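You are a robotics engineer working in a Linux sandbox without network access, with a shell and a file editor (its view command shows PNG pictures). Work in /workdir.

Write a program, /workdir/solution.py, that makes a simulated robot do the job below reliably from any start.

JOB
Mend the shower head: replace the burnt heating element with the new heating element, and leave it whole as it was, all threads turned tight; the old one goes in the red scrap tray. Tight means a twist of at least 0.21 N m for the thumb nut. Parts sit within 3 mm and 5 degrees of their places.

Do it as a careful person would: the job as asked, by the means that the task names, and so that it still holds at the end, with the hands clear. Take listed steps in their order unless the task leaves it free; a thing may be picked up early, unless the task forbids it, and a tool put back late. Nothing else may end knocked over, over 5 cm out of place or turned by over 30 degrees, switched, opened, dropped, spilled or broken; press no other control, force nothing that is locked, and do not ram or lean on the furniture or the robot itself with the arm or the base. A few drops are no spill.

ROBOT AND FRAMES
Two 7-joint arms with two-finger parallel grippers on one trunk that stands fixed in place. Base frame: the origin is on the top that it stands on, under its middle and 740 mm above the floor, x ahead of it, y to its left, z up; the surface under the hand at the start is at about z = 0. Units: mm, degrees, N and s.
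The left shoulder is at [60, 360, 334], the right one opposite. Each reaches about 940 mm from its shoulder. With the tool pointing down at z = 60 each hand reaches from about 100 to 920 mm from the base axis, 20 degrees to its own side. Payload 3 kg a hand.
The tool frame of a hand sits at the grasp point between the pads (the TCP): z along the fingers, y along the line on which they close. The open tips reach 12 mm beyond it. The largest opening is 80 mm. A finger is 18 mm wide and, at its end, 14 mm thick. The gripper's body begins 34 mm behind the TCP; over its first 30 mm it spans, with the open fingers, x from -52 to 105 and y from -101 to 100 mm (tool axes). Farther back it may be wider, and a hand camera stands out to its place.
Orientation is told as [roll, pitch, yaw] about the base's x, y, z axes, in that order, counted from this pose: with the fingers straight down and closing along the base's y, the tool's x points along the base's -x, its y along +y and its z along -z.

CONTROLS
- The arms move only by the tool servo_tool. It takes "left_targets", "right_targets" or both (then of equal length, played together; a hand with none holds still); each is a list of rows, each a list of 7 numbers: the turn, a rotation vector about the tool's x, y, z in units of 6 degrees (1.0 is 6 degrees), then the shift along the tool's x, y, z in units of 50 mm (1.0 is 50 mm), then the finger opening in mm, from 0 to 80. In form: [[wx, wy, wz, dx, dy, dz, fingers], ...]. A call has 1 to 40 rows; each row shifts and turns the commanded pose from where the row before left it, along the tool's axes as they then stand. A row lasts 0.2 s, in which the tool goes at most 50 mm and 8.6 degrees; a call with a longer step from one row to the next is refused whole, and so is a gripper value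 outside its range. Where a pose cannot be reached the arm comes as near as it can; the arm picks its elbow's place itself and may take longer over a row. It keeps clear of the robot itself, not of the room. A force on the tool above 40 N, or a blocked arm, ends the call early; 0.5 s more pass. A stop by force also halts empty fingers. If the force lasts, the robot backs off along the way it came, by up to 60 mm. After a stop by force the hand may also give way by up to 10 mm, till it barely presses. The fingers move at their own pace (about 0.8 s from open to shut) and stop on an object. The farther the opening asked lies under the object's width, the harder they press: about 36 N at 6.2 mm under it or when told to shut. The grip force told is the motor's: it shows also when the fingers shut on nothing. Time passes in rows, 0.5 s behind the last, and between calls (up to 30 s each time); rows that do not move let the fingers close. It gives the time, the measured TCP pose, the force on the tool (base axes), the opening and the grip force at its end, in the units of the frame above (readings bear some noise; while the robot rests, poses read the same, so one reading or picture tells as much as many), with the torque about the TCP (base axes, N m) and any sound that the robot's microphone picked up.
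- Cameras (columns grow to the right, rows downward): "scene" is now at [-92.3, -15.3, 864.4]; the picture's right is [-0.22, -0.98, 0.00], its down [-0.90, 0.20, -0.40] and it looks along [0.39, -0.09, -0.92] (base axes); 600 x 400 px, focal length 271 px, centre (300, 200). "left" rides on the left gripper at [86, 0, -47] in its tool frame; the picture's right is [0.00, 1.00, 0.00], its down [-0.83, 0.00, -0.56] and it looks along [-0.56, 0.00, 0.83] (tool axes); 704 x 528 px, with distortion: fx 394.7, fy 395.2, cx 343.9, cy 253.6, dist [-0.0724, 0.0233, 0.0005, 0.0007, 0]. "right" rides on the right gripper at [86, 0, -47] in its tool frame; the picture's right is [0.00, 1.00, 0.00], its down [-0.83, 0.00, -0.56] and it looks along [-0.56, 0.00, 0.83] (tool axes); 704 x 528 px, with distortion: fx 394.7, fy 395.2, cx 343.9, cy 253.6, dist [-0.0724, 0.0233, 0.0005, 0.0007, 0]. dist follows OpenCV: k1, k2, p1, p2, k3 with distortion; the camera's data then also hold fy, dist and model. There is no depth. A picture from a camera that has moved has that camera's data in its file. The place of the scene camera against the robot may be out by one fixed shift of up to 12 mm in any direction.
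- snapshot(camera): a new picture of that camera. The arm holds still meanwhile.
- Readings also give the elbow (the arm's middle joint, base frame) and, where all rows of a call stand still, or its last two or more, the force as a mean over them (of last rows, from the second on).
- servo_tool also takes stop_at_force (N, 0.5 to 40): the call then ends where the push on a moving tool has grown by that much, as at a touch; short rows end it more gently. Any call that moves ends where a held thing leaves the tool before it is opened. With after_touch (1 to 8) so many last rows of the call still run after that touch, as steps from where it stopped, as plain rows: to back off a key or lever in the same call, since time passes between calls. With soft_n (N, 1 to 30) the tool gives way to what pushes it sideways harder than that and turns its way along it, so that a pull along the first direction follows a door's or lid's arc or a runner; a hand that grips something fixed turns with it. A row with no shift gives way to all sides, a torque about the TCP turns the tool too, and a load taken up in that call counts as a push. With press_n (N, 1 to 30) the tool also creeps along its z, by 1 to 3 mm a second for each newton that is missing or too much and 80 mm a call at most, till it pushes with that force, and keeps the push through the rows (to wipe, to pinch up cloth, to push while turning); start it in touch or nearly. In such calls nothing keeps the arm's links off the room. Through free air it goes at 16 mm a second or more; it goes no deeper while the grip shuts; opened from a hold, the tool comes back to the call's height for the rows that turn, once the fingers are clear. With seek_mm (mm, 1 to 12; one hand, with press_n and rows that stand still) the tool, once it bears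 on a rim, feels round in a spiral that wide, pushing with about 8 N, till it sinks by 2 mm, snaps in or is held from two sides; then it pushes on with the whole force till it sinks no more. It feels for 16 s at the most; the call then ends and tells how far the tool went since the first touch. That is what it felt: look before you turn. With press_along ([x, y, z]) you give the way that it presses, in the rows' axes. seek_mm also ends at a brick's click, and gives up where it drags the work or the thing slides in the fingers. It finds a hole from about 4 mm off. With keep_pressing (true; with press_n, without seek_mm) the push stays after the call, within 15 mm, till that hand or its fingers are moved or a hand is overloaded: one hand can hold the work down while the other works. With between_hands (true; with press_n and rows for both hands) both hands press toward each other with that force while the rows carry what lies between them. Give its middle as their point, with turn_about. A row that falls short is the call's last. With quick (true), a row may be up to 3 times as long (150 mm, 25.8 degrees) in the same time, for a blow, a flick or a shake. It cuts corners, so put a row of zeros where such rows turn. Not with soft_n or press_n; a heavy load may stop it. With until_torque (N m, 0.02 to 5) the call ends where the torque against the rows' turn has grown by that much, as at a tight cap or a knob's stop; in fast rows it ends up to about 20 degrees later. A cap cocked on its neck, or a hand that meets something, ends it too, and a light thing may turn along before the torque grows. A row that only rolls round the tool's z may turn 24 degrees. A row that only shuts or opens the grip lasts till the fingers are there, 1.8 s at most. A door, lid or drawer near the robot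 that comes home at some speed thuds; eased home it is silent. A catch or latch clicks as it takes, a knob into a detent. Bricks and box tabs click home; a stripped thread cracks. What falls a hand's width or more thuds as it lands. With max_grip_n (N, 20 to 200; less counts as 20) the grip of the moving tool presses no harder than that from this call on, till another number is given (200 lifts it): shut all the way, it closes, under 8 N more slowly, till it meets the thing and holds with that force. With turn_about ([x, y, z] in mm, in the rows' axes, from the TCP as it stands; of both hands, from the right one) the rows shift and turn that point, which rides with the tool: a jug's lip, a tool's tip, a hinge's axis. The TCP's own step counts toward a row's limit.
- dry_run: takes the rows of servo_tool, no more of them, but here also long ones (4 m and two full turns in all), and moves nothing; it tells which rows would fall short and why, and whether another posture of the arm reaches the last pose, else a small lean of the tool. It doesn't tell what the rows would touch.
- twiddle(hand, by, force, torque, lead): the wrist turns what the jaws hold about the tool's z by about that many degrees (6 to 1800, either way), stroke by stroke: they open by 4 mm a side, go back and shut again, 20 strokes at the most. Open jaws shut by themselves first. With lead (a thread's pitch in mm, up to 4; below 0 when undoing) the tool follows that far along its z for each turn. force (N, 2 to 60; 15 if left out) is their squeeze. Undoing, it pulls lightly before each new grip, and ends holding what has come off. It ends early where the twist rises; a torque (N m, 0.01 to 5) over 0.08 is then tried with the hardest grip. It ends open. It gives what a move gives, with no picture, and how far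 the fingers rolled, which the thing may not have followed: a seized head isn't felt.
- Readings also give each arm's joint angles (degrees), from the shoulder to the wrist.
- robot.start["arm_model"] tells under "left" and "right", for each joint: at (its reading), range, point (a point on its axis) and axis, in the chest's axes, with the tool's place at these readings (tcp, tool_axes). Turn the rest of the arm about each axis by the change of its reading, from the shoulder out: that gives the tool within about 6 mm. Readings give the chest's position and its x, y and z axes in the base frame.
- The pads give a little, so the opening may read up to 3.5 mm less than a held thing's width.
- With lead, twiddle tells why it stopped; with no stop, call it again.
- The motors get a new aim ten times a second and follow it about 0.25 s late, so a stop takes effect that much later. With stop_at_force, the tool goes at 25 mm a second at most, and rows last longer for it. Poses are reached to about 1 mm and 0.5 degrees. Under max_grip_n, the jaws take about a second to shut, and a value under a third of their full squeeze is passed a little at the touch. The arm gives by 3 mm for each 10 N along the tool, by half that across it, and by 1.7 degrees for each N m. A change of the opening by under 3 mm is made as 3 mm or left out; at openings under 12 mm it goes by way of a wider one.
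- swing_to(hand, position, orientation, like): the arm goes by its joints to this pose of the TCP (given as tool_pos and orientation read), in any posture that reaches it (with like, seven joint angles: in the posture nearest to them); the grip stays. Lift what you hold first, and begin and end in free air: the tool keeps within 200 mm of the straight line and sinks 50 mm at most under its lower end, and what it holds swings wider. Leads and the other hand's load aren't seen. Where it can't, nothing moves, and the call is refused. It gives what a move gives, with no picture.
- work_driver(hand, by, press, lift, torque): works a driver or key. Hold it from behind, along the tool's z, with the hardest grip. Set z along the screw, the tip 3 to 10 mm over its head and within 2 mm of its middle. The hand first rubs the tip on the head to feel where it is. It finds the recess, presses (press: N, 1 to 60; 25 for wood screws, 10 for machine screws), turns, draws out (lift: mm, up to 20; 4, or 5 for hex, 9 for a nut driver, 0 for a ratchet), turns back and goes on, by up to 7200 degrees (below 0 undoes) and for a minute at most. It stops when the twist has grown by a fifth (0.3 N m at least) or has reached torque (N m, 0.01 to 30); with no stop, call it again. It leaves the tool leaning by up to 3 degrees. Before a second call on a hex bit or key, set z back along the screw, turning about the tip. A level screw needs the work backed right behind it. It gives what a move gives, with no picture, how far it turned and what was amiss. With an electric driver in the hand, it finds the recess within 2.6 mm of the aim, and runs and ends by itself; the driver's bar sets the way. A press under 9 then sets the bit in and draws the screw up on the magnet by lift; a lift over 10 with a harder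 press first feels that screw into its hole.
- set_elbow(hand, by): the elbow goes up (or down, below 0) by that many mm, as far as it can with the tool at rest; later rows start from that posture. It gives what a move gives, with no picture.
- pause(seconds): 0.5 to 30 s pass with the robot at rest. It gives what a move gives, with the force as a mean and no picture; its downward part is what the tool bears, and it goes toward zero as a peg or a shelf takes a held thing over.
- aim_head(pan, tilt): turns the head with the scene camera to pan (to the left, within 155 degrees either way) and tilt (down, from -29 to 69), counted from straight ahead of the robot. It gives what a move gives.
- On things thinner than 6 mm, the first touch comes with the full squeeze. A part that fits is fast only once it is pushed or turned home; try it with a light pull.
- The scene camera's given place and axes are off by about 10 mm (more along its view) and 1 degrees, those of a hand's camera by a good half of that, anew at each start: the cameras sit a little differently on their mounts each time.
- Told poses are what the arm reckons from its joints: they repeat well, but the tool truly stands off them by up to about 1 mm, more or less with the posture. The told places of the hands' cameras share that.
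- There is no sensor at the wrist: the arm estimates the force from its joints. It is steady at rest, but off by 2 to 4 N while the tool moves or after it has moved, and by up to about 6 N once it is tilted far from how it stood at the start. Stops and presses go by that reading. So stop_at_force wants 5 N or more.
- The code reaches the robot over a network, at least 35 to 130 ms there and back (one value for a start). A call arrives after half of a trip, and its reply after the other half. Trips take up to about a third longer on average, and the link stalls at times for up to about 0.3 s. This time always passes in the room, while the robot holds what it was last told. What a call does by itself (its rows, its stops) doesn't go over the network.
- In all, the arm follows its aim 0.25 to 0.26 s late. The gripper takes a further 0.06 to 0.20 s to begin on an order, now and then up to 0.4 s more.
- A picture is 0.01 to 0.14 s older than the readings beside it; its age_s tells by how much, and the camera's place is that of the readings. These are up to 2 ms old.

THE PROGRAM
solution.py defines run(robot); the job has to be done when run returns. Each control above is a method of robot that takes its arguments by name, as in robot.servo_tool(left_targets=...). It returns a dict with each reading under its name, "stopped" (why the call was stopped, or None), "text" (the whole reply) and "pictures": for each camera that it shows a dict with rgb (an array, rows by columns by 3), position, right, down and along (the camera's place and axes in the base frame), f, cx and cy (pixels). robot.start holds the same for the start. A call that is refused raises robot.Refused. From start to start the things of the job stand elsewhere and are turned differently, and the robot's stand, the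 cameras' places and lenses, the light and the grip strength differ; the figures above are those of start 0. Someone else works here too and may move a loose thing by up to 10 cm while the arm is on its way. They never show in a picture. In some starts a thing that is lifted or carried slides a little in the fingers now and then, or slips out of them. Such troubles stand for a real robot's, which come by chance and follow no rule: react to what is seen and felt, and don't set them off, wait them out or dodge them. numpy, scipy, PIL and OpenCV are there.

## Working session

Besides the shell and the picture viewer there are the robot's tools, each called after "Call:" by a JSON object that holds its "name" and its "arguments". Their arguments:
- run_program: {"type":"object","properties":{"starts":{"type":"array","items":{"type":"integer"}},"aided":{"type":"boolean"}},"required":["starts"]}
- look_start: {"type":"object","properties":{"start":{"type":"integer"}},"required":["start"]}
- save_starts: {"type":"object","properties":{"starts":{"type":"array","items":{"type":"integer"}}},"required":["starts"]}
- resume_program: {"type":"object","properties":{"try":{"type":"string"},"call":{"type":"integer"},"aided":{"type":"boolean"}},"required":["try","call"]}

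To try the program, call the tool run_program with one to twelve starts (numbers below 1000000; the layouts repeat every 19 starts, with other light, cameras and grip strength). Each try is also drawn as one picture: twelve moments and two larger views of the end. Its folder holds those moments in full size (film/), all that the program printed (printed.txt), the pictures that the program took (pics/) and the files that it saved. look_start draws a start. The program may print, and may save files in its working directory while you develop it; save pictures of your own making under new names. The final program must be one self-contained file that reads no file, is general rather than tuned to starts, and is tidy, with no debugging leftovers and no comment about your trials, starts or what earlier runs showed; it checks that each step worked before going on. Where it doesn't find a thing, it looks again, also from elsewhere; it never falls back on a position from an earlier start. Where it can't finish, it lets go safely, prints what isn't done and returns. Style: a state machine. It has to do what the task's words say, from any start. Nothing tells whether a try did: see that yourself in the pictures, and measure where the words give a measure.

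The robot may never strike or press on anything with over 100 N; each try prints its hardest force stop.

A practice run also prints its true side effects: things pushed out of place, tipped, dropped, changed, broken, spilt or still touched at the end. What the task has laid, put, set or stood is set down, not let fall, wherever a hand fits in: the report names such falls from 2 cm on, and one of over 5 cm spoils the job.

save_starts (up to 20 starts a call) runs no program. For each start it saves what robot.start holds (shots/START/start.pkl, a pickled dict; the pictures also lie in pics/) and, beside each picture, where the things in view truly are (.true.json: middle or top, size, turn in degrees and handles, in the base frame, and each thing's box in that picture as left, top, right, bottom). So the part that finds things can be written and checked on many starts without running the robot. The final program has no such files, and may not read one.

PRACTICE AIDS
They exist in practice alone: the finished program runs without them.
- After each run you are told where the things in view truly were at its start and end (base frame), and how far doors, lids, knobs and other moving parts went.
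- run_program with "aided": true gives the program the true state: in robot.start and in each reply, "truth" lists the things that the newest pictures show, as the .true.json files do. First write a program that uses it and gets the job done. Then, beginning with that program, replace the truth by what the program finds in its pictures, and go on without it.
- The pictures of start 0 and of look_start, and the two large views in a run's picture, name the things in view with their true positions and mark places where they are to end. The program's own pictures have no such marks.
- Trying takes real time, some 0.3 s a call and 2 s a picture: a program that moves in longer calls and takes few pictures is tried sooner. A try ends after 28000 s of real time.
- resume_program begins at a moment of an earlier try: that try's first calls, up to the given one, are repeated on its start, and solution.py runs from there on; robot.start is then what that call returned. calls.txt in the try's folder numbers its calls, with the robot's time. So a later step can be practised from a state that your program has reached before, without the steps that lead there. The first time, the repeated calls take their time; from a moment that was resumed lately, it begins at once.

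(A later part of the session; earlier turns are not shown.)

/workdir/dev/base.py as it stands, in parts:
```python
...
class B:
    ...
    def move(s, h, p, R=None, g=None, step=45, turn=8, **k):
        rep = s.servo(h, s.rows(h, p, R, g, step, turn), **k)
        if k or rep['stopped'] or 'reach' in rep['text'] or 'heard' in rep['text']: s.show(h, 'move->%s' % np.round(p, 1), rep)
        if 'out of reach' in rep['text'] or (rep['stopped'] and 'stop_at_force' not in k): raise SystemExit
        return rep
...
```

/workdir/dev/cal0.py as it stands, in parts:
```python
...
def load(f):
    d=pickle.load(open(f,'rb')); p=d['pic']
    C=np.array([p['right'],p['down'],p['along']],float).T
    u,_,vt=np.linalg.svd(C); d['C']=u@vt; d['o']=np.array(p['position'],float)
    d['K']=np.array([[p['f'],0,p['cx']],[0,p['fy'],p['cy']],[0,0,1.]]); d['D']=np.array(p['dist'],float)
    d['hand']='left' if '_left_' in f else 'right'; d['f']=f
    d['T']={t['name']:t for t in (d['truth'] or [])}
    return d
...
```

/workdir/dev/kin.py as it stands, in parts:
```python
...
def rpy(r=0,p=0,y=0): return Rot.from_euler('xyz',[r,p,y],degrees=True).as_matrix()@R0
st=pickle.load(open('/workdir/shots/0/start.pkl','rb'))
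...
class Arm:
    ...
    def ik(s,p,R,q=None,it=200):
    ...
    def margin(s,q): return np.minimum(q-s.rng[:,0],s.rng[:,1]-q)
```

View /workdir/view/a.png

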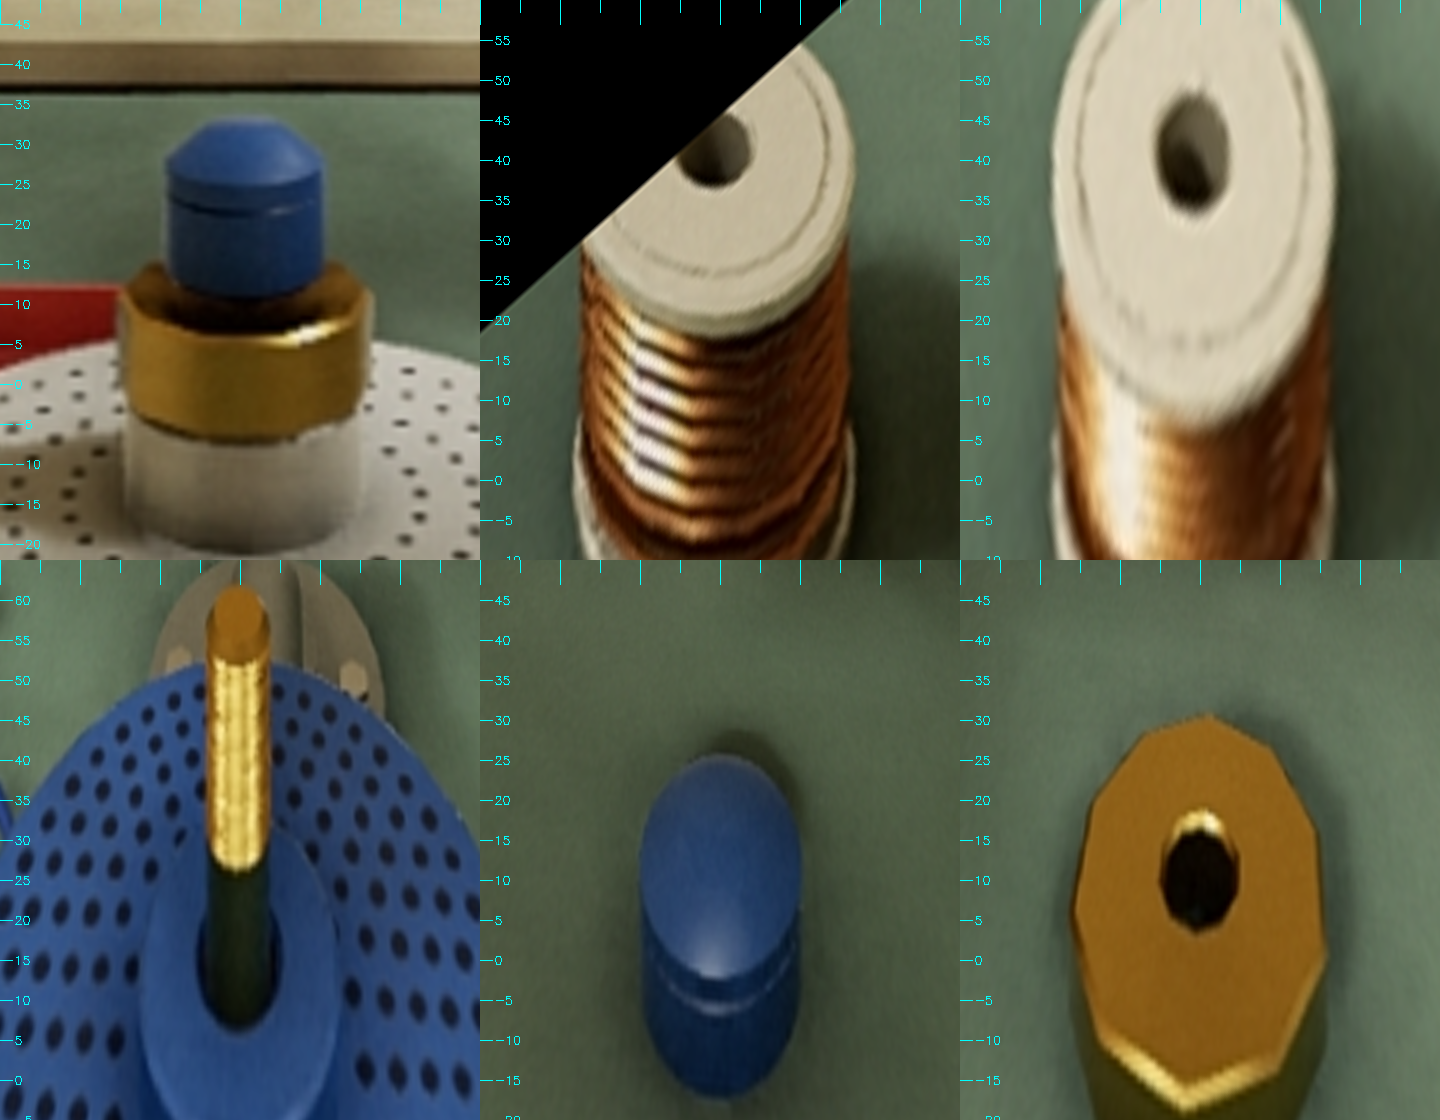

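```bash
mkdir -p /workdir/src; cd /workdir; cat > src/a_parts.py <<'EOF'
"""Mend the shower head: take it apart, swap the heating element, build it up again."""
import math
from dataclasses import dataclass

import cv2
import numpy as np
from scipy.optimize import least_squares
from scipy.spatial.transform import Rotation

UP = np.array([0.0, 0.0, 1.0])


# --------------------------------------------------------------------------- the parts

@dataclass(frozen=True)
class Part:
    """A turned part. Heights count from its foot."""
    name: str
    colour: str
    profile: tuple   # outline as (radius, height) corners, from the foot up
    height: float
    bore: float      # radius of the hole in its top
    seat: float      # height of its foot above the bench when it sits in the head
    hold: float      # height of the grasp point
    width: float     # width at the grasp point

    @property
    def radius(self):
        return max(r for r, _ in self.profile)


SPOOL = ((17.5, 0), (17.5, 42))
CAP = Part('end cap', 'blue', ((10, 0), (10, 14.3)), 18, 0, 166, 14, 20)
NUT = Part('thumb nut', 'brass', ((15.6, 0), (15.6, 11.5)), 12, 4.8, 152, 13.5, 31)
SPRAY = Part('spray head', 'pale', ((56, 0), (56, 44), (51, 50.5), (14, 50.5), (14, 64)), 64, 5, 88, 64, 28)
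FILTER = Part('filter screen', 'blue', ((40, 0), (40, 3), (12, 3), (12, 16)), 16, 5.2, 118, 19, 24)
RING = Part('seal ring', 'red', ((19, 0), (19, 9)), 9, 4.5, 109, 16.5, 38)
CHAMBER = Part('heating chamber', 'grey', ((23.5, 0), (23.5, 44), (21.5, 47)), 47, 5, 62, 37, 47)
CORE = Part('heating chamber with its seal ring', 'red', CHAMBER.profile + ((19, 47), (19, 56)), 56, 4.5, 62, 37, 47)
BURNT = Part('burnt heating element', 'dark', SPOOL, 42, 4.7, 62, 36, 35)
ELEMENT = Part('new heating element', 'pale', SPOOL, 42, 4.7, 62, 36, 35)

ROD_TOP = 178.0
NOZZLE_RADII = np.array([22.0, 29.0, 36.0, 43.0])   # circles of nozzles on the spray head
NOZZLE_LEVEL = 50.5                                 # their height above its foot


def turn(vector):
    """The rotation matrix of a rotation vector in degrees."""
    return Rotation.from_rotvec(vector, degrees=True).as_matrix()


def unit(vector):
    return vector / np.maximum(np.linalg.norm(vector, axis=-1, keepdims=True), 1e-9)


@dataclass
class Pose:
    """A place and its axes (as columns). A part's place is the middle of its foot."""
    at: np.ndarray
    axes: np.ndarray

    def __call__(self, points):
        return self.at + np.asarray(points) @ self.axes.T

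    def __matmul__(self, other):
        return Pose(self(other.at), self.axes @ other.axes)

    def inverse(self):
        return Pose(-self.at @ self.axes, self.axes.T)

    def shifted(self, by):
        return Pose(self.at + by, self.axes)

    @property
    def lean(self):
        """Degrees between its z axis and the vertical."""
        return math.degrees(math.acos(np.clip(self.axes[2, 2], -1, 1)))


def upright(x, y, z=0.0):
    return Pose(np.array([x, y, z], float), np.eye(3))

EOF
cat > src/b_sight.py <<'EOF'

# --------------------------------------------------------------------------- seeing

class View:
    """One picture with its camera; `mount` corrects the told camera pose (degrees, mm)."""

    def __init__(self, picture, mount=np.zeros(6)):
        self.rgb = np.asarray(picture['rgb'])
        axes = np.array([picture['right'], picture['down'], picture['along']], float).T
        self.told = Pose(np.array(picture['position'], float), Rotation.from_matrix(axes).as_matrix())
        self.focal = np.array([picture['f'], picture.get('fy', picture['f'])], float)
        self.centre = np.array([picture['cx'], picture['cy']], float)
        self.bend = np.array(picture.get('dist', np.zeros(5)), float)
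        self.lab = cv2.GaussianBlur(cv2.cvtColor(self.rgb.astype(np.float32) / 255, cv2.COLOR_RGB2Lab), (0, 0), 0.8)
        self.remount(mount)

    def remount(self, mount):
        self.camera = self.told @ Pose(mount[3:], turn(mount[:3]))

    def pixels(self, points):
        """Where points show in the picture; far outside it for points out of sight."""
        local = self.camera.inverse()(points)
        flat = local[..., :2] / np.maximum(local[..., 2:], 1.0)
        x, y = flat[..., 0], flat[..., 1]
        square = x * x + y * y
        k1, k2, p1, p2, k3 = self.bend
        radial = 1 + square * (k1 + square * (k2 + square * k3))
        bent = np.stack([x * radial + 2 * p1 * x * y + p2 * (square + 2 * x * x),
                         y * radial + 2 * p2 * x * y + p1 * (square + 2 * y * y)], -1)
        return np.where((square < 3)[..., None], bent * self.focal + self.centre, -1e4)

    def sights(self, pixels):
        """The lines of sight through pixels, in the camera's axes."""
        lens = np.array([[self.focal[0], 0, self.centre[0]], [0, self.focal[1], self.centre[1]], [0, 0, 1]])
        flat = cv2.undistortPoints(np.asarray(pixels, float).reshape(-1, 1, 2), lens, self.bend).reshape(-1, 2)
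        return np.column_stack([flat, np.ones(len(flat))])

    def inside(self, pixels):
        return np.all((pixels > 2) & (pixels < np.array(self.rgb.shape[1::-1]) - 3), axis=-1)

    @staticmethod
    def sample(image, pixels):
        """The image at a two-dimensional array of pixels."""
        return cv2.remap(image, pixels.astype(np.float32), None, cv2.INTER_LINEAR, borderMode=cv2.BORDER_REPLICATE)

    def contrast(self, pixels, normals):
        """How much the colour changes across edges that lie at these pixels."""
        step = self.sample(self.lab, pixels + normals) - self.sample(self.lab, pixels - normals)
        return np.linalg.norm(step, axis=-1)


def on_plane(camera, sights, plane):
    """Where lines of sight meet the xy plane of a pose, in that pose's x and y."""
    eye = plane.inverse() @ camera
    ways = sights @ eye.axes.T
    return eye.at[:2] - ways[:, :2] * (eye.at[2] / ways[:, 2:])


def visible_edges(part, eye):
    """Points and directions of the edges of a part that show from `eye`, all in the part's frame."""
    around = np.linspace(0, 2 * np.pi, 40, endpoint=False)
    outward = np.column_stack([np.cos(around), np.sin(around), np.zeros(40)])
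    points, ways = [], []
    for radius, height in part.profile + ((part.bore, part.height),) * (part.bore > 0):
        points.append(radius * outward + height * UP)
        ways.append(np.cross(UP, outward))
    distance, bearing = math.hypot(*eye[:2]), math.atan2(eye[1], eye[0])
    for (radius, low), (radius_above, high) in zip(part.profile, part.profile[1:]):
        if radius == radius_above and radius < distance:
            heights = np.linspace(low, high, int((high - low) / 3) + 2)[1:-1, None]
            for angle in bearing + np.array([-1, 1]) * math.acos(radius / distance):
                points.append(radius * np.array([math.cos(angle), math.sin(angle), 0]) + heights * UP)
                ways.append(np.tile(UP, (len(heights), 1)))
    points, ways = np.vstack(points), np.vstack(ways)
    radii, heights = np.array(part.profile, float).T
    path = points[:, None] + unit(eye - points)[:, None] * np.geomspace(1.5, 80, 14)[:, None]
    body = np.interp(path[..., 2], heights + 1e-3 * np.arange(len(heights)), radii, left=0, right=0)
    shows = ~np.any(np.hypot(path[..., 0], path[..., 1]) < body - 0.25, axis=1)
    return points[shows], ways[shows]


def nudged(part, pose, change):
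    """The pose shifted by change[:3] and turned about the part's middle by change[3:]."""
    middle = pose(part.height / 2 * UP)
    rotation = turn(change[3:])
    return Pose(middle + change[:3] + rotation @ (pose.at - middle), rotation @ pose.axes)


def drawn_edges(view, part, pose):
    """The part's edge points that lie in the picture, with their pixels and normals there."""
    points, ways = visible_edges(part, pose.inverse()(view.camera.at))
    pixels = view.pixels(pose(points))
    along = unit(view.pixels(pose(points + 0.3 * ways)) - pixels)
    keep = view.inside(pixels)
    return points[keep], pixels[keep], along[keep, ::-1] * [1, -1]


def slide_to_edges(view, part, pose, reach):
    """The level shift of the pose, within `reach`, at which its edges meet the most contrast."""
    points, _, normals = drawn_edges(view, part, pose)
    if len(points) < 20:
        return pose
    step = max(0.7, 1.5 * np.linalg.norm(pose.at - view.camera.at) / view.focal[0])
    span = np.arange(-reach, reach + step / 2, step)
    shifts = np.array([(x, y, 0) for x in span for y in span])
    contrast = view.contrast(view.pixels(pose(points) + shifts[:, None]), 1.5 * normals)
    return pose.shifted(shifts[np.argmax(np.mean(contrast / (contrast + 8), axis=1))])


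def fit_edges(view, part, pose, spread):
    """Fit the pose to the picture's edges, as far as `spread` (mm, degrees) lets each of its six
    coordinates move. Returns the pose and the share of the part's edges that were found."""
    spread = np.maximum(np.asarray(spread, float), 1e-3)
    change, share = np.zeros(6), 0.0
    for window in (5, 4, 3, 2, 2):
        points, pixels, normals = drawn_edges(view, part, nudged(part, pose, change))
        if len(points) < 20:
            return pose, 0.0
        offsets = np.arange(-window, window + 0.1, 0.25)
        contrast = view.contrast(pixels[:, None] + offsets[:, None] * normals[:, None], normals[:, None])
        best = contrast.argmax(axis=1)
        miss = offsets[best]
        found = (contrast.max(axis=1) > 3) & (np.abs(miss) < window)
        share = np.mean(found & (np.abs(miss) < 1.3))
        slopes = np.column_stack([
            np.sum((view.pixels(nudged(part, pose, change + 0.1 * way)(points)) - pixels) * normals, axis=1) / 0.1
            for way in np.eye(6)])
        step = np.zeros(6)
        for _ in range(4):
            weight = 0.1 * found / (1 + ((miss - slopes @ step) / (window / 3)) ** 2) ** 2
            step = np.linalg.solve(slopes.T @ (weight[:, None] * slopes) + np.diag(spread ** -2),
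                                   slopes.T @ (weight * miss) - change / spread ** 2)
        change += step
    return nudged(part, pose, change), share

EOF
cat > dev/lib.py <<'EOF'
import glob, pickle, os, numpy as np, cv2
np.set_printoptions(suppress=True, linewidth=160, precision=2)
for f in sorted(glob.glob('/workdir/src/[a-y]_*.py')): exec(compile(open(f).read(), f, 'exec'))
def ld(f, mount=None):
    f = sorted(glob.glob(f))[0]; d = pickle.load(open(f, 'rb'))
    if mount is None: mount = M0['left' if '_left_' in f else 'right']
    v = View(d['pic'], mount); v.T = {t['name']: t for t in d['truth'] or []}; v.rd = d['rd']; v.f = f
    return v
M0 = {'left': np.array([-0.08,0.25,0.37,-4.23,1.65,-0.91]), 'right': np.zeros(6)}
def draw(v, items, size=380, pad=1.5, text=''):
    part, pose = items[0]
    c = v.pixels(pose(part.height / 2 * UP)); r = max(12, pad * max(part.radius, part.height/2) * v.focal[0] / np.linalg.norm(pose(part.height / 2 * UP) - v.camera.at))
    s = size / (2 * r); A = np.array([[s, 0, size / 2 - s * c[0]], [0, s, size / 2 - s * c[1]]])
    im = cv2.warpAffine(np.ascontiguousarray(v.rgb[:, :, ::-1]), A, (size, size), flags=cv2.INTER_CUBIC)
    for k, (part, pose) in enumerate(items):
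        for p in drawn_edges(v, part, pose)[1]:
            cv2.circle(im, tuple(int(a) for a in (A @ [p[0], p[1], 1]) * 4), 5, [(255, 0, 255), (0, 255, 255)][k % 2], -1, cv2.LINE_AA, 2)
    if v.rgb.shape[1] == 704: im = cv2.rotate(im, cv2.ROTATE_180)
    cv2.putText(im, text, (3, 14), 0, 0.45, (255, 255, 0))
    return im
def sheet(ims, cols, name='a'):
    ims = list(ims)
    while len(ims) % cols: ims.append(np.zeros_like(ims[0]))
    cv2.imwrite('/workdir/view/%s.png' % name, np.vstack([np.hstack(ims[i:i + cols]) for i in range(0, len(ims), cols)]))
EOF
cat > dev/t1.py <<'EOF'
exec(open('dev/lib.py').read())
import time
L=[('024*/my01*',CAP,'end cap'),('024*/my03*',CAP,'end cap'),('019*/my13*',NUT,'thumb nut'),('019*/my14*',NUT,'thumb nut'),
('019*/my10*',SPRAY,'spray head'),('019*/my11*',SPRAY,'spray head'),('008*/my05*',FILTER,'filter screen'),('019*/my08*',FILTER,'filter screen'),
('019*/my04*',CORE,'heating chamber'),('019*/my05*',CORE,'heating chamber'),('019*/my01*',ELEMENT,'heating element'),('019*/my02*',ELEMENT,'heating element')]
ims=[]
for f,part,n in L:
    v=ld('runs/'+f); t=v.T[n]; p0=upright(*t['centre'][:2],t['foot_top_z'][0]); t0=time.time()
    p=slide_to_edges(v,part,p0,8); held=p0.at[2]>100
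    p,sh=fit_edges(v,part,p,[3,3,3*held,2*held,2*held,0])
    print(f,n,p.at-p0.at,round(p.lean,1),round(sh,2),round(time.time()-t0,2))
    ims.append(draw(v,[(part,p)],text=f))
sheet(ims,4)
EOF
python3 dev/t1.py
```

```text
024*/my01* end cap [-0.55  0.39 -0.  ] 0.0 0.9 0.01
024*/my03* end cap [ 1.59 -1.68 -0.71] 0.2 0.48 0.01
019*/my13* thumb nut [-0.43  0.18 -0.  ] 0.0 0.64 0.01
019*/my14* thumb nut [ 0.27 -0.59 -0.15] 0.5 0.6 0.01
019*/my10* spray head [-0.42  0.08 -0.  ] 0.0 0.51 0.02
019*/my11* spray head [-0.81 -0.08 -0.04] 0.4 0.58 0.02
008*/my05* filter screen [-0.96  0.18 -0.  ] 0.0 0.88 0.02
019*/my08* filter screen [-7.97 -1.34 -1.09] 0.6 0.41 0.02
019*/my04* heating chamber [-3.44  7.59  0.  ] 0.0 0.51 0.02
019*/my05* heating chamber [-6.4  -2.95 -0.41] 0.2 0.41 0.02
019*/my01* heating element [-0.85 -0.03 -0.  ] 0.0 0.98 0.01
019*/my02* heating element [-0.41  0.2  -0.78] 0.2 0.78 0.02
```

View /workdir/view/a.png

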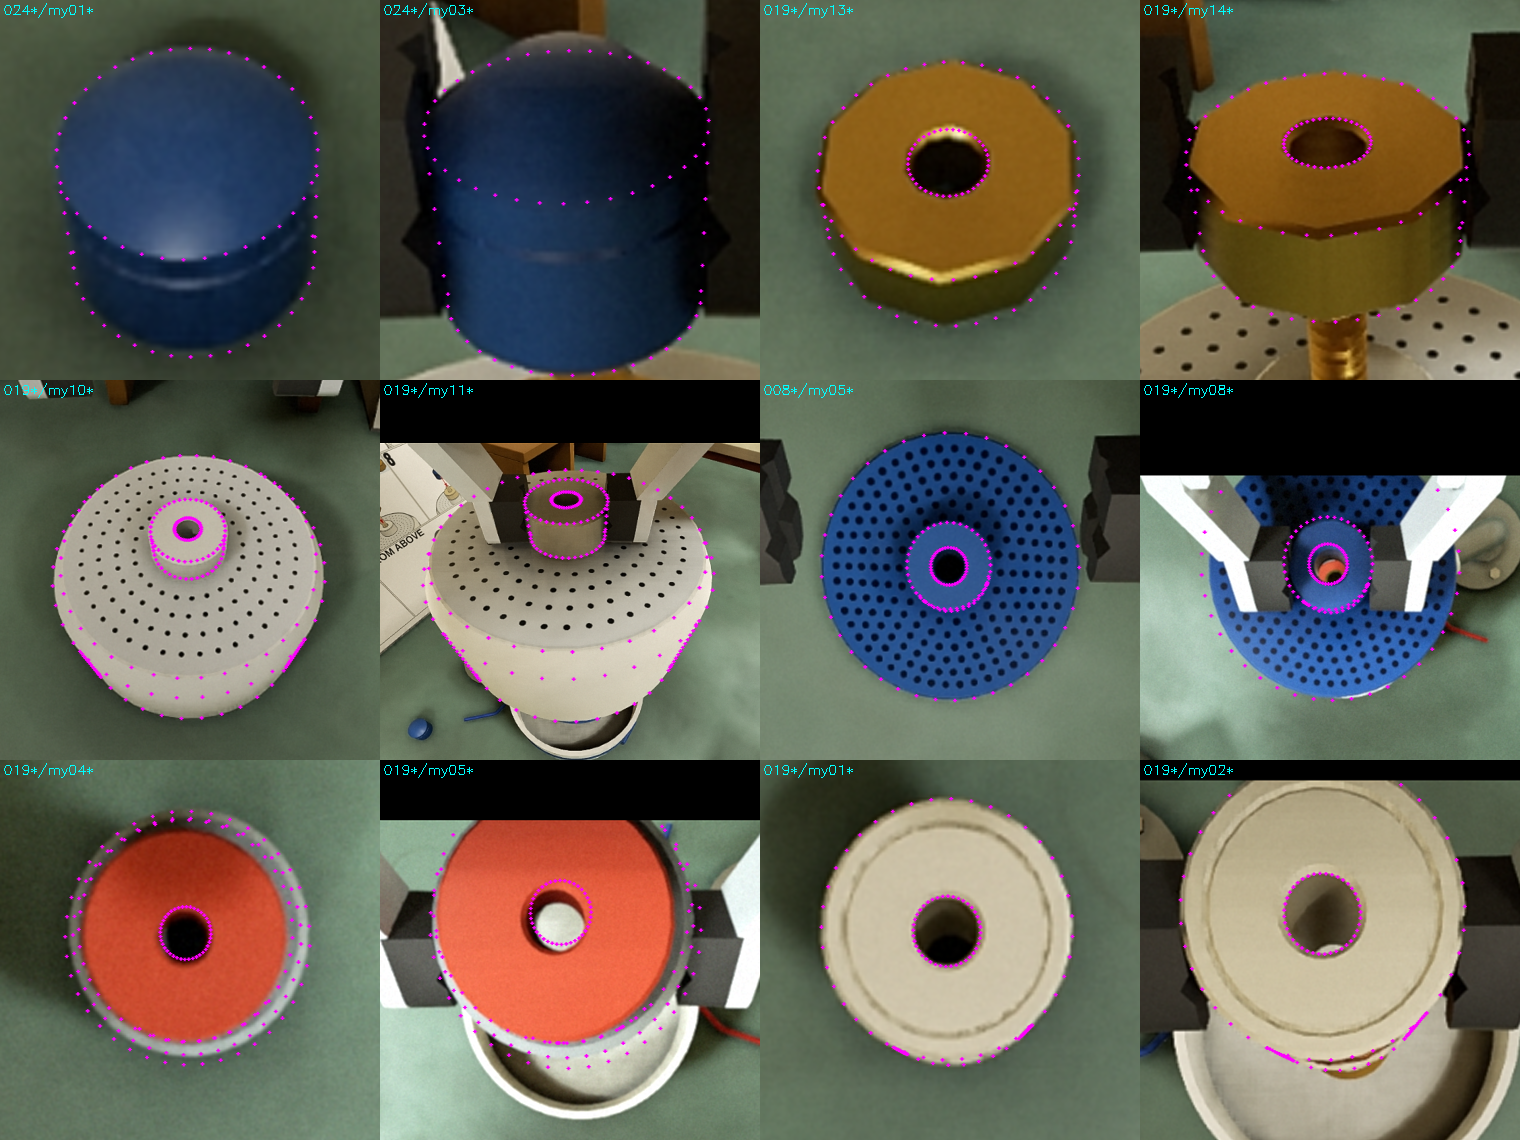

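```bash
cd /workdir; cat > dev/t2.py <<'EOF'
import sys; sys.path.insert(0,'dev')
from kin import *
np.set_printoptions(suppress=True, linewidth=160, precision=1)
for h in ('left','right'):
    m=st['arm_model'][h]; print(h, m['range'], np.round(m['axis'][6],2), m['at'])
a=Arm('right')
for tilt in (47,0,-25):
  print('tilt',tilt); print('     ',*['%4d'%d for d in range(160,821,60)])
  for rel in ((-120,-90,-60,-40,-20,0,20,40,60,90,120,180) if tilt else (0,)):
    row=[]
    for d in range(160,821,60):
        ms=[]
        for z in (230,25):
            b=40; p=np.array([60+d*np.cos(np.radians(b)),-360+d*np.sin(np.radians(b)),z])
            q,_,_=a.ik(p*[1,1,0]+[0,0,230],rpy(0,tilt,b),it=40)
            q,_,_=a.ik(p,rpy(0,tilt,b+rel/2),q,it=20)
            q,e,r=a.ik(p,rpy(0,tilt,b+rel),q,it=60)
            ms.append(a.margin(q).min() if e<1 and r<.5 else -1)
        row.append(min(ms))
    print('%5d'%rel,*['%4d'%v if v>=0 else '   .' for v in row])
EOF
python3 dev/t2.py; grep -rh -i -A2 "dry" runs/*/printed.txt | cut -c1-400 | head -8
```

```text
left [[-164.0, 164.0], [-99.0, 99.0], [-164.0, 164.0], [6.0, 174.0], [-164.0, 164.0], [-33.0, 179.0], [-209.0, 119.0]] [ 0. -0.  1.] [8.46, -26.99, 4.71, 131.5, 2.2, 75.42, 12.14]
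right [[-164.0, 164.0], [-99.0, 99.0], [-164.0, 164.0], [6.0, 174.0], [-164.0, 164.0], [-33.0, 179.0], [-209.0, 119.0]] [ 0. -0. -1.] [6.03, -20.82, 9.76, 123.89, 3.51, 76.67, 14.4]
tilt 47
       160  220  280  340  400  460  520  580  640  700  760  820
 -120    .    .    .    6   15   25   35   46    .   47    .    .
  -90    .    2    9   18   28   38   49   55    .    .    .    .
  -60    3   11   20   30   41   52   55   47    .    .    .    .
  -40    7   16   26   36   48   58   51   42    .    .    .    .
  -20    9   19   29   41   53   55   47   37    .    .    .    .
    0   10   20   31   42   55   54   46   35    .    .    .    .
   20    9   19   29   41   53   55   47   37    .    .    .    .
   40    6   15   25   36   48   57   50   41    .    .    .    .
   60    1   10   19   30   41   53   53   46   37    .    .    .
   90    .    0    7   17   27   38   50   54    .    .    .    .
  120    .    .    .    4   14   25   36   47    .   47    .    .
  180    .    .    .    .    .    .    3    8    .    .   33    .
tilt 0
       160  220  280  340  400  460  520  580  640  700  760  820
    0    .    .    2   11   20   31   42   55   54   46   35    .
tilt -25
       160  220  280  340  400  460  520  580  640  700  760  820
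 -120    .    .   13   23   27   25    .   20   16   10    .    .
  -90    .    .    5    2   24   32    1   19   31   27   21    .
  -60    .    .    .    6   14   24   24   29   40   39   33   22
  -40    .    .    .    2    9   16   25   31   38   45   39   29
  -20    .    .    .    .    0    7   15   22   29   37   43   32
    0    .    .    .    .    .    4   12   19   27   35   42   32
   20    .    .    .    .    0    8   15   22   32   40   39   30
   40    .    .    .    0    9   18   25   35   41   41   36   28
   60    .    .    .    6    5   25   36   46   43   39   34   23
   90    .    .    2   13   22   33   44   46   41   37   29    .
  120    .    .    .   20   30   42   53   44   39   33    .    .
  180    1   10   19   26   29   29   39   38   32   21    .    .
```

```bash
cd /workdir; cat > solution.py <<'EOF'
import time
def run(robot):
    t0 = time.time()
    print(sorted(robot.start.keys()))
    for rows in ([[0,0,0,0,0,2,80]], [[0,0,0,0,0,2,80],[0,0,0,-14,0,0,80]], [[0,0,0,0,-9,0,80]], [[0,0,0,8,-5,0,80]]):
        r = robot.dry_run(left_targets=rows)
        print({k: v for k, v in r.items() if k != 'pictures'}, time.time() - t0)
    for i in range(4):
        r = robot.servo_tool(left_targets=[[0,0,0,0,0,0.1 * (-1) ** (k // 10),80] for k in range(40)])
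        print(r['clock'], time.time() - t0, time.time())
    print(sorted(r.keys()), r['text'])
EOF
```

```text
(no output)
```

Call:
{"name": "run_program", "arguments": {"starts": [0,1,2,3], "aided": true}}

```text
start 0: the program ran to its end; ended at 35 s after 8 calls; force stops 0; side effects: none; picture: runs/025_start0/film.png
truly, at the start (base frame, mm): heating element middle [227.0, 206.0, 21.0], turned -1.0 degrees; spray head middle [270.0, 40.0, 120.0], turned -90.0 degrees; thumb nut middle [270.0, 40.0, 158.0], turned -90.0 degrees; end cap middle [270.0, 40.0, 175.0], turned -90.0 degrees; scrap top [320.0, -260.0, 4.0], turned -90.0 degrees; washer tin middle [640.0, 500.0, 159.0], turned -90.0 degrees; putty tin middle [640.0, -480.0, 146.0], turned -90.0 degrees; shower leaflet middle [619.0, 53.0, 133.0], turned -91.0 degrees
truly, at the end (base frame, mm): heating element middle [227.0, 206.0, 21.0], turned -1.0 degrees; spray head middle [270.0, 40.0, 120.0], turned -90.0 degrees; thumb nut middle [270.0, 40.0, 158.0], turned -90.0 degrees; end cap middle [270.0, 40.0, 175.0], turned -90.0 degrees; scrap top [320.0, -260.0, 4.0], turned -90.0 degrees; washer tin middle [640.0, 500.0, 159.0], turned -90.0 degrees; putty tin middle [640.0, -480.0, 146.0], turned -90.0 degrees; shower leaflet middle [619.0, 53.0, 133.0], turned -91.0 degrees
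ach': '', 'truth': [{'name': 'heating element', 'centre': [227.0, 206.0, 21.0], 'size': [35.0, 35.0, 42.0], 'yaw': -1.0, 'tilt': 0, 'foot_top_z': [0.0, 42.0]}, {'name': 'spray head', 'centre': [270.0, 40.0, 120.0], 'size': [112.0, 112.0, 64.0], 'yaw': -90.0, 'tilt': 0, 'foot_top_z': [88.0, 152.0]}, {'name': 'thumb nut', 'centre': [270.0, 40.0, 158.0], 'size': [32.0, 32.0, 12.0], 'yaw': -90.0, 'tilt': 0, 'foot_top_z': [152.0, 164.0]}, {'name': 'end cap', 'centre': [270.0, 40.0, 175.0], 'size': [20.0, 20.0, 18.0], 'yaw': -90.0, 'tilt': 0, 'foot_top_z': [166.0, 184.0]}, {'name': 'scrap', 'top': [320.0, -260.0, 4.0], 'size': [114.0, 94.0], 'yaw': -90.0}, {'name': 'washer tin', 'centre': [640.0, 500.0, 159.0], 'size': [58.0, 58.0, 85.0], 'yaw': -90.0, 'tilt': 0, 'foot_top_z': [116.0, 201.0]}, {'name': 'putty tin', 'centre': [640.0, -480.0, 146.0], 'size': [64.0, 64.0, 60.0], 'yaw': -90.0, 'tilt': 0, 'foot_top_z': [116.0, 176.0]}, {'name': 'shower leaflet', 'centre': [619.0, 53.0, 133.0], 'size': [420.0, 193.0, 265.0], 'yaw': -91.0, 'tilt': 0, 'foot_top_z': [0.0, 265.0]}]} 1.036808967590332
9.0 6.4105384349823 1798412656.6531298
17.6 11.76499056816101 1798412662.007581
26.2 16.856217622756958 1798412667.0988078
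34.8 22.269596576690674 1798412672.5121868
['chest axes', 'chest position', 'clock', 'head pan, tilt', "left joints allow a turn about the tool's z of", 'left_elbow', 'left_finger_gap', 'left_ft_torque', 'left_grasp_force', 'left_joint angles', 'left_orientation', 'left_tool_pos', 'left_wrist_force', 'pictures', 'right_elbow', 'right_finger_gap', 'right_ft_torque', 'right_grasp_force', 'right_joint angles', 'right_orientation', 'right_tool_pos', 'right_wrist_force', 'stopped', 'text', 'truth'] clock: 34.8
left_tool_pos: [458.1, 259.9, 429.3]
left_orientation: [0.0, 0.0, 0.0]
left_wrist_force: [-1.4, -3.2, -0.5]
left_ft_torque: [0.42, -0.15, 0.03]
left_finger_gap: 80.0
left_grasp_force: 0.1
left_joint angles: [7.9, -27.1, 5.2, 131.6, 2.4, 75.5, 12.0]
left_elbow: [-11.1, 361.8, 652.7]
right_tool_pos: [486.8, -226.0, 442.9]
right_orientation: [0.0, 0.0, 0.0]
right_wrist_force: [0.0, -0.1, 0.2]
right_ft_torque: [0.01, -0.01, 0.0]
right_finger_gap: 80.0
right_grasp_force: 0.1
right_joint angles: [6.0, -20.8, 9.8, 123.9, 3.5, 76.7, 14.4]
right_elbow: [21.9, -350.0, 657.8]
left joints allow a turn about the tool's z of: [280.0, -160.0]
chest position: [0.0, 0.1, 334.1]
chest axes: [[1.0, 0.0, 0.0], [0.0, 1.0, 0.0], [0.0, 0.0, 1.0]]
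head pan, tilt: [-12.7, 66.6]

start 1: the program ran to its end; ended at 35 s after 8 calls; force stops 0; side effects: none; picture: runs/025_start1/film.png
truly, at the start (base frame, mm): heating element middle [209.0, 197.0, 21.0], turned 29.0 degrees; spray head middle [270.0, 90.0, 120.0], turned -90.0 degrees; thumb nut middle [270.0, 90.0, 158.0], turned -90.0 degrees; end cap middle [270.0, 90.0, 175.0], turned -90.0 degrees; scrap top [320.0, -210.0, 4.0], turned -90.0 degrees; washer tin middle [640.0, 550.0, 159.0], turned -90.0 degrees; shower leaflet middle [610.0, 81.0, 133.0], turned -100.0 degrees; putty tin middle [640.0, -430.0, 146.0], turned -90.0 degrees
truly, at the end (base frame, mm): heating element middle [209.0, 197.0, 21.0], turned 29.0 degrees; spray head middle [270.0, 90.0, 120.0], turned -90.0 degrees; thumb nut middle [270.0, 90.0, 158.0], turned -90.0 degrees; end cap middle [270.0, 90.0, 175.0], turned -90.0 degrees; scrap top [320.0, -210.0, 4.0], turned -90.0 degrees; washer tin middle [640.0, 550.0, 159.0], turned -90.0 degrees; shower leaflet middle [610.0, 81.0, 133.0], turned -100.0 degrees; putty tin middle [640.0, -430.0, 146.0], turned -90.0 degrees
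: '', 'truth': [{'name': 'heating element', 'centre': [209.0, 197.0, 21.0], 'size': [35.0, 35.0, 42.0], 'yaw': 29.0, 'tilt': 0, 'foot_top_z': [0.0, 42.0]}, {'name': 'spray head', 'centre': [270.0, 90.0, 120.0], 'size': [112.0, 112.0, 64.0], 'yaw': -90.0, 'tilt': 0, 'foot_top_z': [88.0, 152.0]}, {'name': 'thumb nut', 'centre': [270.0, 90.0, 158.0], 'size': [32.0, 32.0, 12.0], 'yaw': -90.0, 'tilt': 0, 'foot_top_z': [152.0, 164.0]}, {'name': 'end cap', 'centre': [270.0, 90.0, 175.0], 'size': [20.0, 20.0, 18.0], 'yaw': -90.0, 'tilt': 0, 'foot_top_z': [166.0, 184.0]}, {'name': 'scrap', 'top': [320.0, -210.0, 4.0], 'size': [114.0, 94.0], 'yaw': -90.0}, {'name': 'washer tin', 'centre': [640.0, 550.0, 159.0], 'size': [58.0, 58.0, 85.0], 'yaw': -90.0, 'tilt': 0, 'foot_top_z': [116.0, 201.0]}, {'name': 'shower leaflet', 'centre': [610.0, 81.0, 133.0], 'size': [420.0, 193.0, 265.0], 'yaw': -100.0, 'tilt': 0, 'foot_top_z': [0.0, 265.0]}, {'name': 'putty tin', 'centre': [640.0, -430.0, 146.0], 'size': [64.0, 64.0, 60.0], 'yaw': -90.0, 'tilt': 0, 'foot_top_z': [116.0, 176.0]}]} 0.9971897602081299
8.8 6.0908002853393555 1798412656.088779
17.4 11.382121324539185 1798412661.380099
25.9 16.75055956840515 1798412666.7485373
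34.5 22.12808847427368 1798412672.1260662
['chest axes', 'chest position', 'clock', 'head pan, tilt', "left joints allow a turn about the tool's z of", 'left_elbow', 'left_finger_gap', 'left_ft_torque', 'left_grasp_force', 'left_joint angles', 'left_orientation', 'left_tool_pos', 'left_wrist_force', 'pictures', 'right_elbow', 'right_finger_gap', 'right_ft_torque', 'right_grasp_force', 'right_joint angles', 'right_orientation', 'right_tool_pos', 'right_wrist_force', 'stopped', 'text', 'truth'] clock: 34.5
left_tool_pos: [451.0, 308.8, 359.3]
left_orientation: [0.0, 0.0, 0.0]
left_wrist_force: [0.1, 0.9, -0.4]
left_ft_torque: [-0.05, 0.08, -0.05]
left_finger_gap: 80.0
left_grasp_force: 0.0
left_joint angles: [5.4, -28.3, 1.8, 142.9, 1.0, 65.4, 6.6]
left_elbow: [-17.1, 365.0, 651.0]
right_tool_pos: [582.3, -148.2, 412.8]
right_orientation: [0.0, 0.1, 0.0]
right_wrist_force: [0.0, -0.1, 0.0]
right_ft_torque: [0.02, 0.01, -0.03]
right_finger_gap: 80.0
right_grasp_force: 0.0
right_joint angles: [17.1, 0.3, 5.0, 106.1, 0.0, 73.7, 22.0]
right_elbow: [137.9, -328.0, 649.9]
left joints allow a turn about the tool's z of: [270.0, -170.0]
chest position: [-0.1, -0.1, 333.9]
chest axes: [[1.0, 0.0, 0.0], [0.0, 1.0, 0.0], [0.0, 0.0, 1.0]]
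head pan, tilt: [-10.4, 67.3]

start 2: the program ran to its end; ended at 35 s after 8 calls; force stops 0; side effects: none; picture: runs/025_start2/film.png
truly, at the start (base frame, mm): heating element middle [328.0, 359.0, 21.0], turned -144.0 degrees; spray head middle [220.0, 40.0, 120.0], turned -90.0 degrees; thumb nut middle [220.0, 40.0, 158.0], turned -90.0 degrees; end cap middle [220.0, 40.0, 175.0], turned -90.0 degrees; scrap top [270.0, -260.0, 4.0], turned -90.0 degrees; washer tin middle [590.0, 500.0, 159.0], turned -90.0 degrees; shower leaflet middle [501.0, 31.0, 133.0], turned -88.0 degrees; grease tin middle [590.0, 630.0, 139.0], turned -90.0 degrees; putty tin middle [590.0, -480.0, 146.0], turned -90.0 degrees
truly, at the end (base frame, mm): heating element middle [328.0, 359.0, 21.0], turned -144.0 degrees; spray head middle [220.0, 40.0, 120.0], turned -90.0 degrees; thumb nut middle [220.0, 40.0, 158.0], turned -90.0 degrees; end cap middle [220.0, 40.0, 175.0], turned -90.0 degrees; scrap top [270.0, -260.0, 4.0], turned -90.0 degrees; washer tin middle [590.0, 500.0, 159.0], turned -90.0 degrees; shower leaflet middle [501.0, 31.0, 133.0], turned -88.0 degrees; grease tin middle [590.0, 630.0, 139.0], turned -90.0 degrees; putty tin middle [590.0, -480.0, 146.0], turned -90.0 degrees
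_z': [0.0, 42.0]}, {'name': 'spray head', 'centre': [220.0, 40.0, 120.0], 'size': [112.0, 112.0, 64.0], 'yaw': -90.0, 'tilt': 0, 'foot_top_z': [88.0, 152.0]}, {'name': 'thumb nut', 'centre': [220.0, 40.0, 158.0], 'size': [32.0, 32.0, 12.0], 'yaw': -90.0, 'tilt': 0, 'foot_top_z': [152.0, 164.0]}, {'name': 'end cap', 'centre': [220.0, 40.0, 175.0], 'size': [20.0, 20.0, 18.0], 'yaw': -90.0, 'tilt': 0, 'foot_top_z': [166.0, 184.0]}, {'name': 'scrap', 'top': [270.0, -260.0, 4.0], 'size': [114.0, 94.0], 'yaw': -90.0}, {'name': 'washer tin', 'centre': [590.0, 500.0, 159.0], 'size': [58.0, 58.0, 85.0], 'yaw': -90.0, 'tilt': 0, 'foot_top_z': [116.0, 201.0]}, {'name': 'shower leaflet', 'centre': [501.0, 31.0, 133.0], 'size': [420.0, 193.0, 265.0], 'yaw': -88.0, 'tilt': 0, 'foot_top_z': [0.0, 265.0]}, {'name': 'grease tin', 'centre': [590.0, 630.0, 139.0], 'size': [74.0, 74.0, 45.0], 'yaw': -90.0, 'tilt': 0, 'foot_top_z': [116.0, 161.0]}, {'name': 'putty tin', 'centre': [590.0, -480.0, 146.0], 'size': [64.0, 64.0, 60.0], 'yaw': -90.0, 'tilt': 0, 'foot_top_z': [116.0, 176.0]}]} 0.9796829223632812
8.9 6.756985664367676 1798412656.2460585
17.4 11.72150993347168 1798412661.2105823
26.0 16.621999740600586 1798412666.1110716
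34.6 22.63585591316223 1798412672.1249278
['chest axes', 'chest position', 'clock', 'head pan, tilt', "left joints allow a turn about the tool's z of", 'left_elbow', 'left_finger_gap', 'left_ft_torque', 'left_grasp_force', 'left_joint angles', 'left_orientation', 'left_tool_pos', 'left_wrist_force', 'pictures', 'right_elbow', 'right_finger_gap', 'right_ft_torque', 'right_grasp_force', 'right_joint angles', 'right_orientation', 'right_tool_pos', 'right_wrist_force', 'stopped', 'text', 'truth'] clock: 34.6
left_tool_pos: [536.1, 351.9, 427.2]
left_orientation: [0.0, -0.1, 0.0]
left_wrist_force: [0.5, -0.7, -1.9]
left_ft_torque: [0.07, 0.0, -0.07]
left_finger_gap: 80.0
left_grasp_force: 0.1
left_joint angles: [1.8, -15.3, -0.7, 121.4, -0.2, 73.9, 1.2]
left_elbow: [55.9, 361.1, 660.9]
right_tool_pos: [581.5, -120.4, 379.1]
right_orientation: [0.0, 0.0, 0.0]
right_wrist_force: [-0.1, 0.0, 0.0]
right_ft_torque: [0.0, -0.01, 0.0]
right_finger_gap: 80.0
right_grasp_force: 0.0
right_joint angles: [20.0, 2.8, 4.8, 108.1, -0.3, 69.2, 24.8]
right_elbow: [148.9, -320.2, 646.0]
left joints allow a turn about the tool's z of: [220.0, -120.0]
chest position: [0.0, 0.0, 334.0]
chest axes: [[1.0, 0.0, 0.0], [0.0, 1.0, 0.0], [0.0, 0.0, 1.0]]
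head pan, tilt: [14.0, 66.4]

start 3: the program ran to its end; ended at 35 s after 8 calls; force stops 0; side effects: none; picture: runs/025_start3/film.png
truly, at the start (base frame, mm): heating element middle [384.0, 307.0, 21.0], turned 61.0 degrees; spray head middle [220.0, 40.0, 120.0], turned -90.0 degrees; thumb nut middle [220.0, 40.0, 158.0], turned -90.0 degrees; end cap middle [220.0, 40.0, 175.0], turned -90.0 degrees; scrap top [270.0, -260.0, 4.0], turned -90.0 degrees; washer tin middle [590.0, 500.0, 159.0], turned -90.0 degrees; shower leaflet middle [517.0, 11.0, 133.0], turned -84.0 degrees; putty tin middle [590.0, -480.0, 146.0], turned -90.0 degrees
truly, at the end (base frame, mm): heating element middle [384.0, 307.0, 21.0], turned 61.0 degrees; spray head middle [220.0, 40.0, 120.0], turned -90.0 degrees; thumb nut middle [220.0, 40.0, 158.0], turned -90.0 degrees; end cap middle [220.0, 40.0, 175.0], turned -90.0 degrees; scrap top [270.0, -260.0, 4.0], turned -90.0 degrees; washer tin middle [590.0, 500.0, 159.0], turned -90.0 degrees; shower leaflet middle [517.0, 11.0, 133.0], turned -84.0 degrees; putty tin middle [590.0, -480.0, 146.0], turned -90.0 degrees
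reach': '', 'truth': [{'name': 'heating element', 'centre': [384.0, 307.0, 21.0], 'size': [35.0, 35.0, 42.0], 'yaw': 61.0, 'tilt': 0, 'foot_top_z': [0.0, 42.0]}, {'name': 'spray head', 'centre': [220.0, 40.0, 120.0], 'size': [112.0, 112.0, 64.0], 'yaw': -90.0, 'tilt': 0, 'foot_top_z': [88.0, 152.0]}, {'name': 'thumb nut', 'centre': [220.0, 40.0, 158.0], 'size': [32.0, 32.0, 12.0], 'yaw': -90.0, 'tilt': 0, 'foot_top_z': [152.0, 164.0]}, {'name': 'end cap', 'centre': [220.0, 40.0, 175.0], 'size': [20.0, 20.0, 18.0], 'yaw': -90.0, 'tilt': 0, 'foot_top_z': [166.0, 184.0]}, {'name': 'scrap', 'top': [270.0, -260.0, 4.0], 'size': [114.0, 94.0], 'yaw': -90.0}, {'name': 'washer tin', 'centre': [590.0, 500.0, 159.0], 'size': [58.0, 58.0, 85.0], 'yaw': -90.0, 'tilt': 0, 'foot_top_z': [116.0, 201.0]}, {'name': 'shower leaflet', 'centre': [517.0, 11.0, 133.0], 'size': [420.0, 193.0, 265.0], 'yaw': -84.0, 'tilt': 0, 'foot_top_z': [0.0, 265.0]}, {'name': 'putty tin', 'centre': [590.0, -480.0, 146.0], 'size': [64.0, 64.0, 60.0], 'yaw': -90.0, 'tilt': 0, 'foot_top_z': [116.0, 176.0]}]} 0.9058794975280762
8.9 6.00576114654541 1798412656.3463092
17.5 11.065460681915283 1798412661.4060075
26.0 16.86693000793457 1798412667.2074769
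34.6 22.54089617729187 1798412672.8814428
['chest axes', 'chest position', 'clock', 'head pan, tilt', "left joints allow a turn about the tool's z of", 'left_elbow', 'left_finger_gap', 'left_ft_torque', 'left_grasp_force', 'left_joint angles', 'left_orientation', 'left_tool_pos', 'left_wrist_force', 'pictures', 'right_elbow', 'right_finger_gap', 'right_ft_torque', 'right_grasp_force', 'right_joint angles', 'right_orientation', 'right_tool_pos', 'right_wrist_force', 'stopped', 'text', 'truth'] clock: 34.6
left_tool_pos: [562.3, 268.7, 406.3]
left_orientation: [0.0, 0.0, 0.1]
left_wrist_force: [0.2, 0.1, -2.5]
left_ft_torque: [0.01, 0.11, -0.17]
left_finger_gap: 79.9
left_grasp_force: 0.0
left_joint angles: [5.0, -8.9, 5.0, 117.7, 0.8, 71.3, 9.8]
left_elbow: [90.9, 350.1, 658.9]
right_tool_pos: [527.1, -165.3, 409.5]
right_orientation: [0.0, 0.0, 0.0]
right_wrist_force: [0.0, -0.2, 0.0]
right_ft_torque: [0.01, -0.01, 0.0]
right_finger_gap: 79.9
right_grasp_force: 0.1
right_joint angles: [16.2, -9.9, 6.0, 118.2, 1.1, 71.5, 21.8]
right_elbow: [83.1, -343.9, 659.0]
left joints allow a turn about the tool's z of: [220.0, -110.0]
chest position: [-0.1, -0.1, 334.0]
chest axes: [[1.0, 0.0, 0.0], [0.0, 1.0, 0.0], [0.0, 0.0, 1.0]]
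head pan, tilt: [-0.9, 65.9]
```

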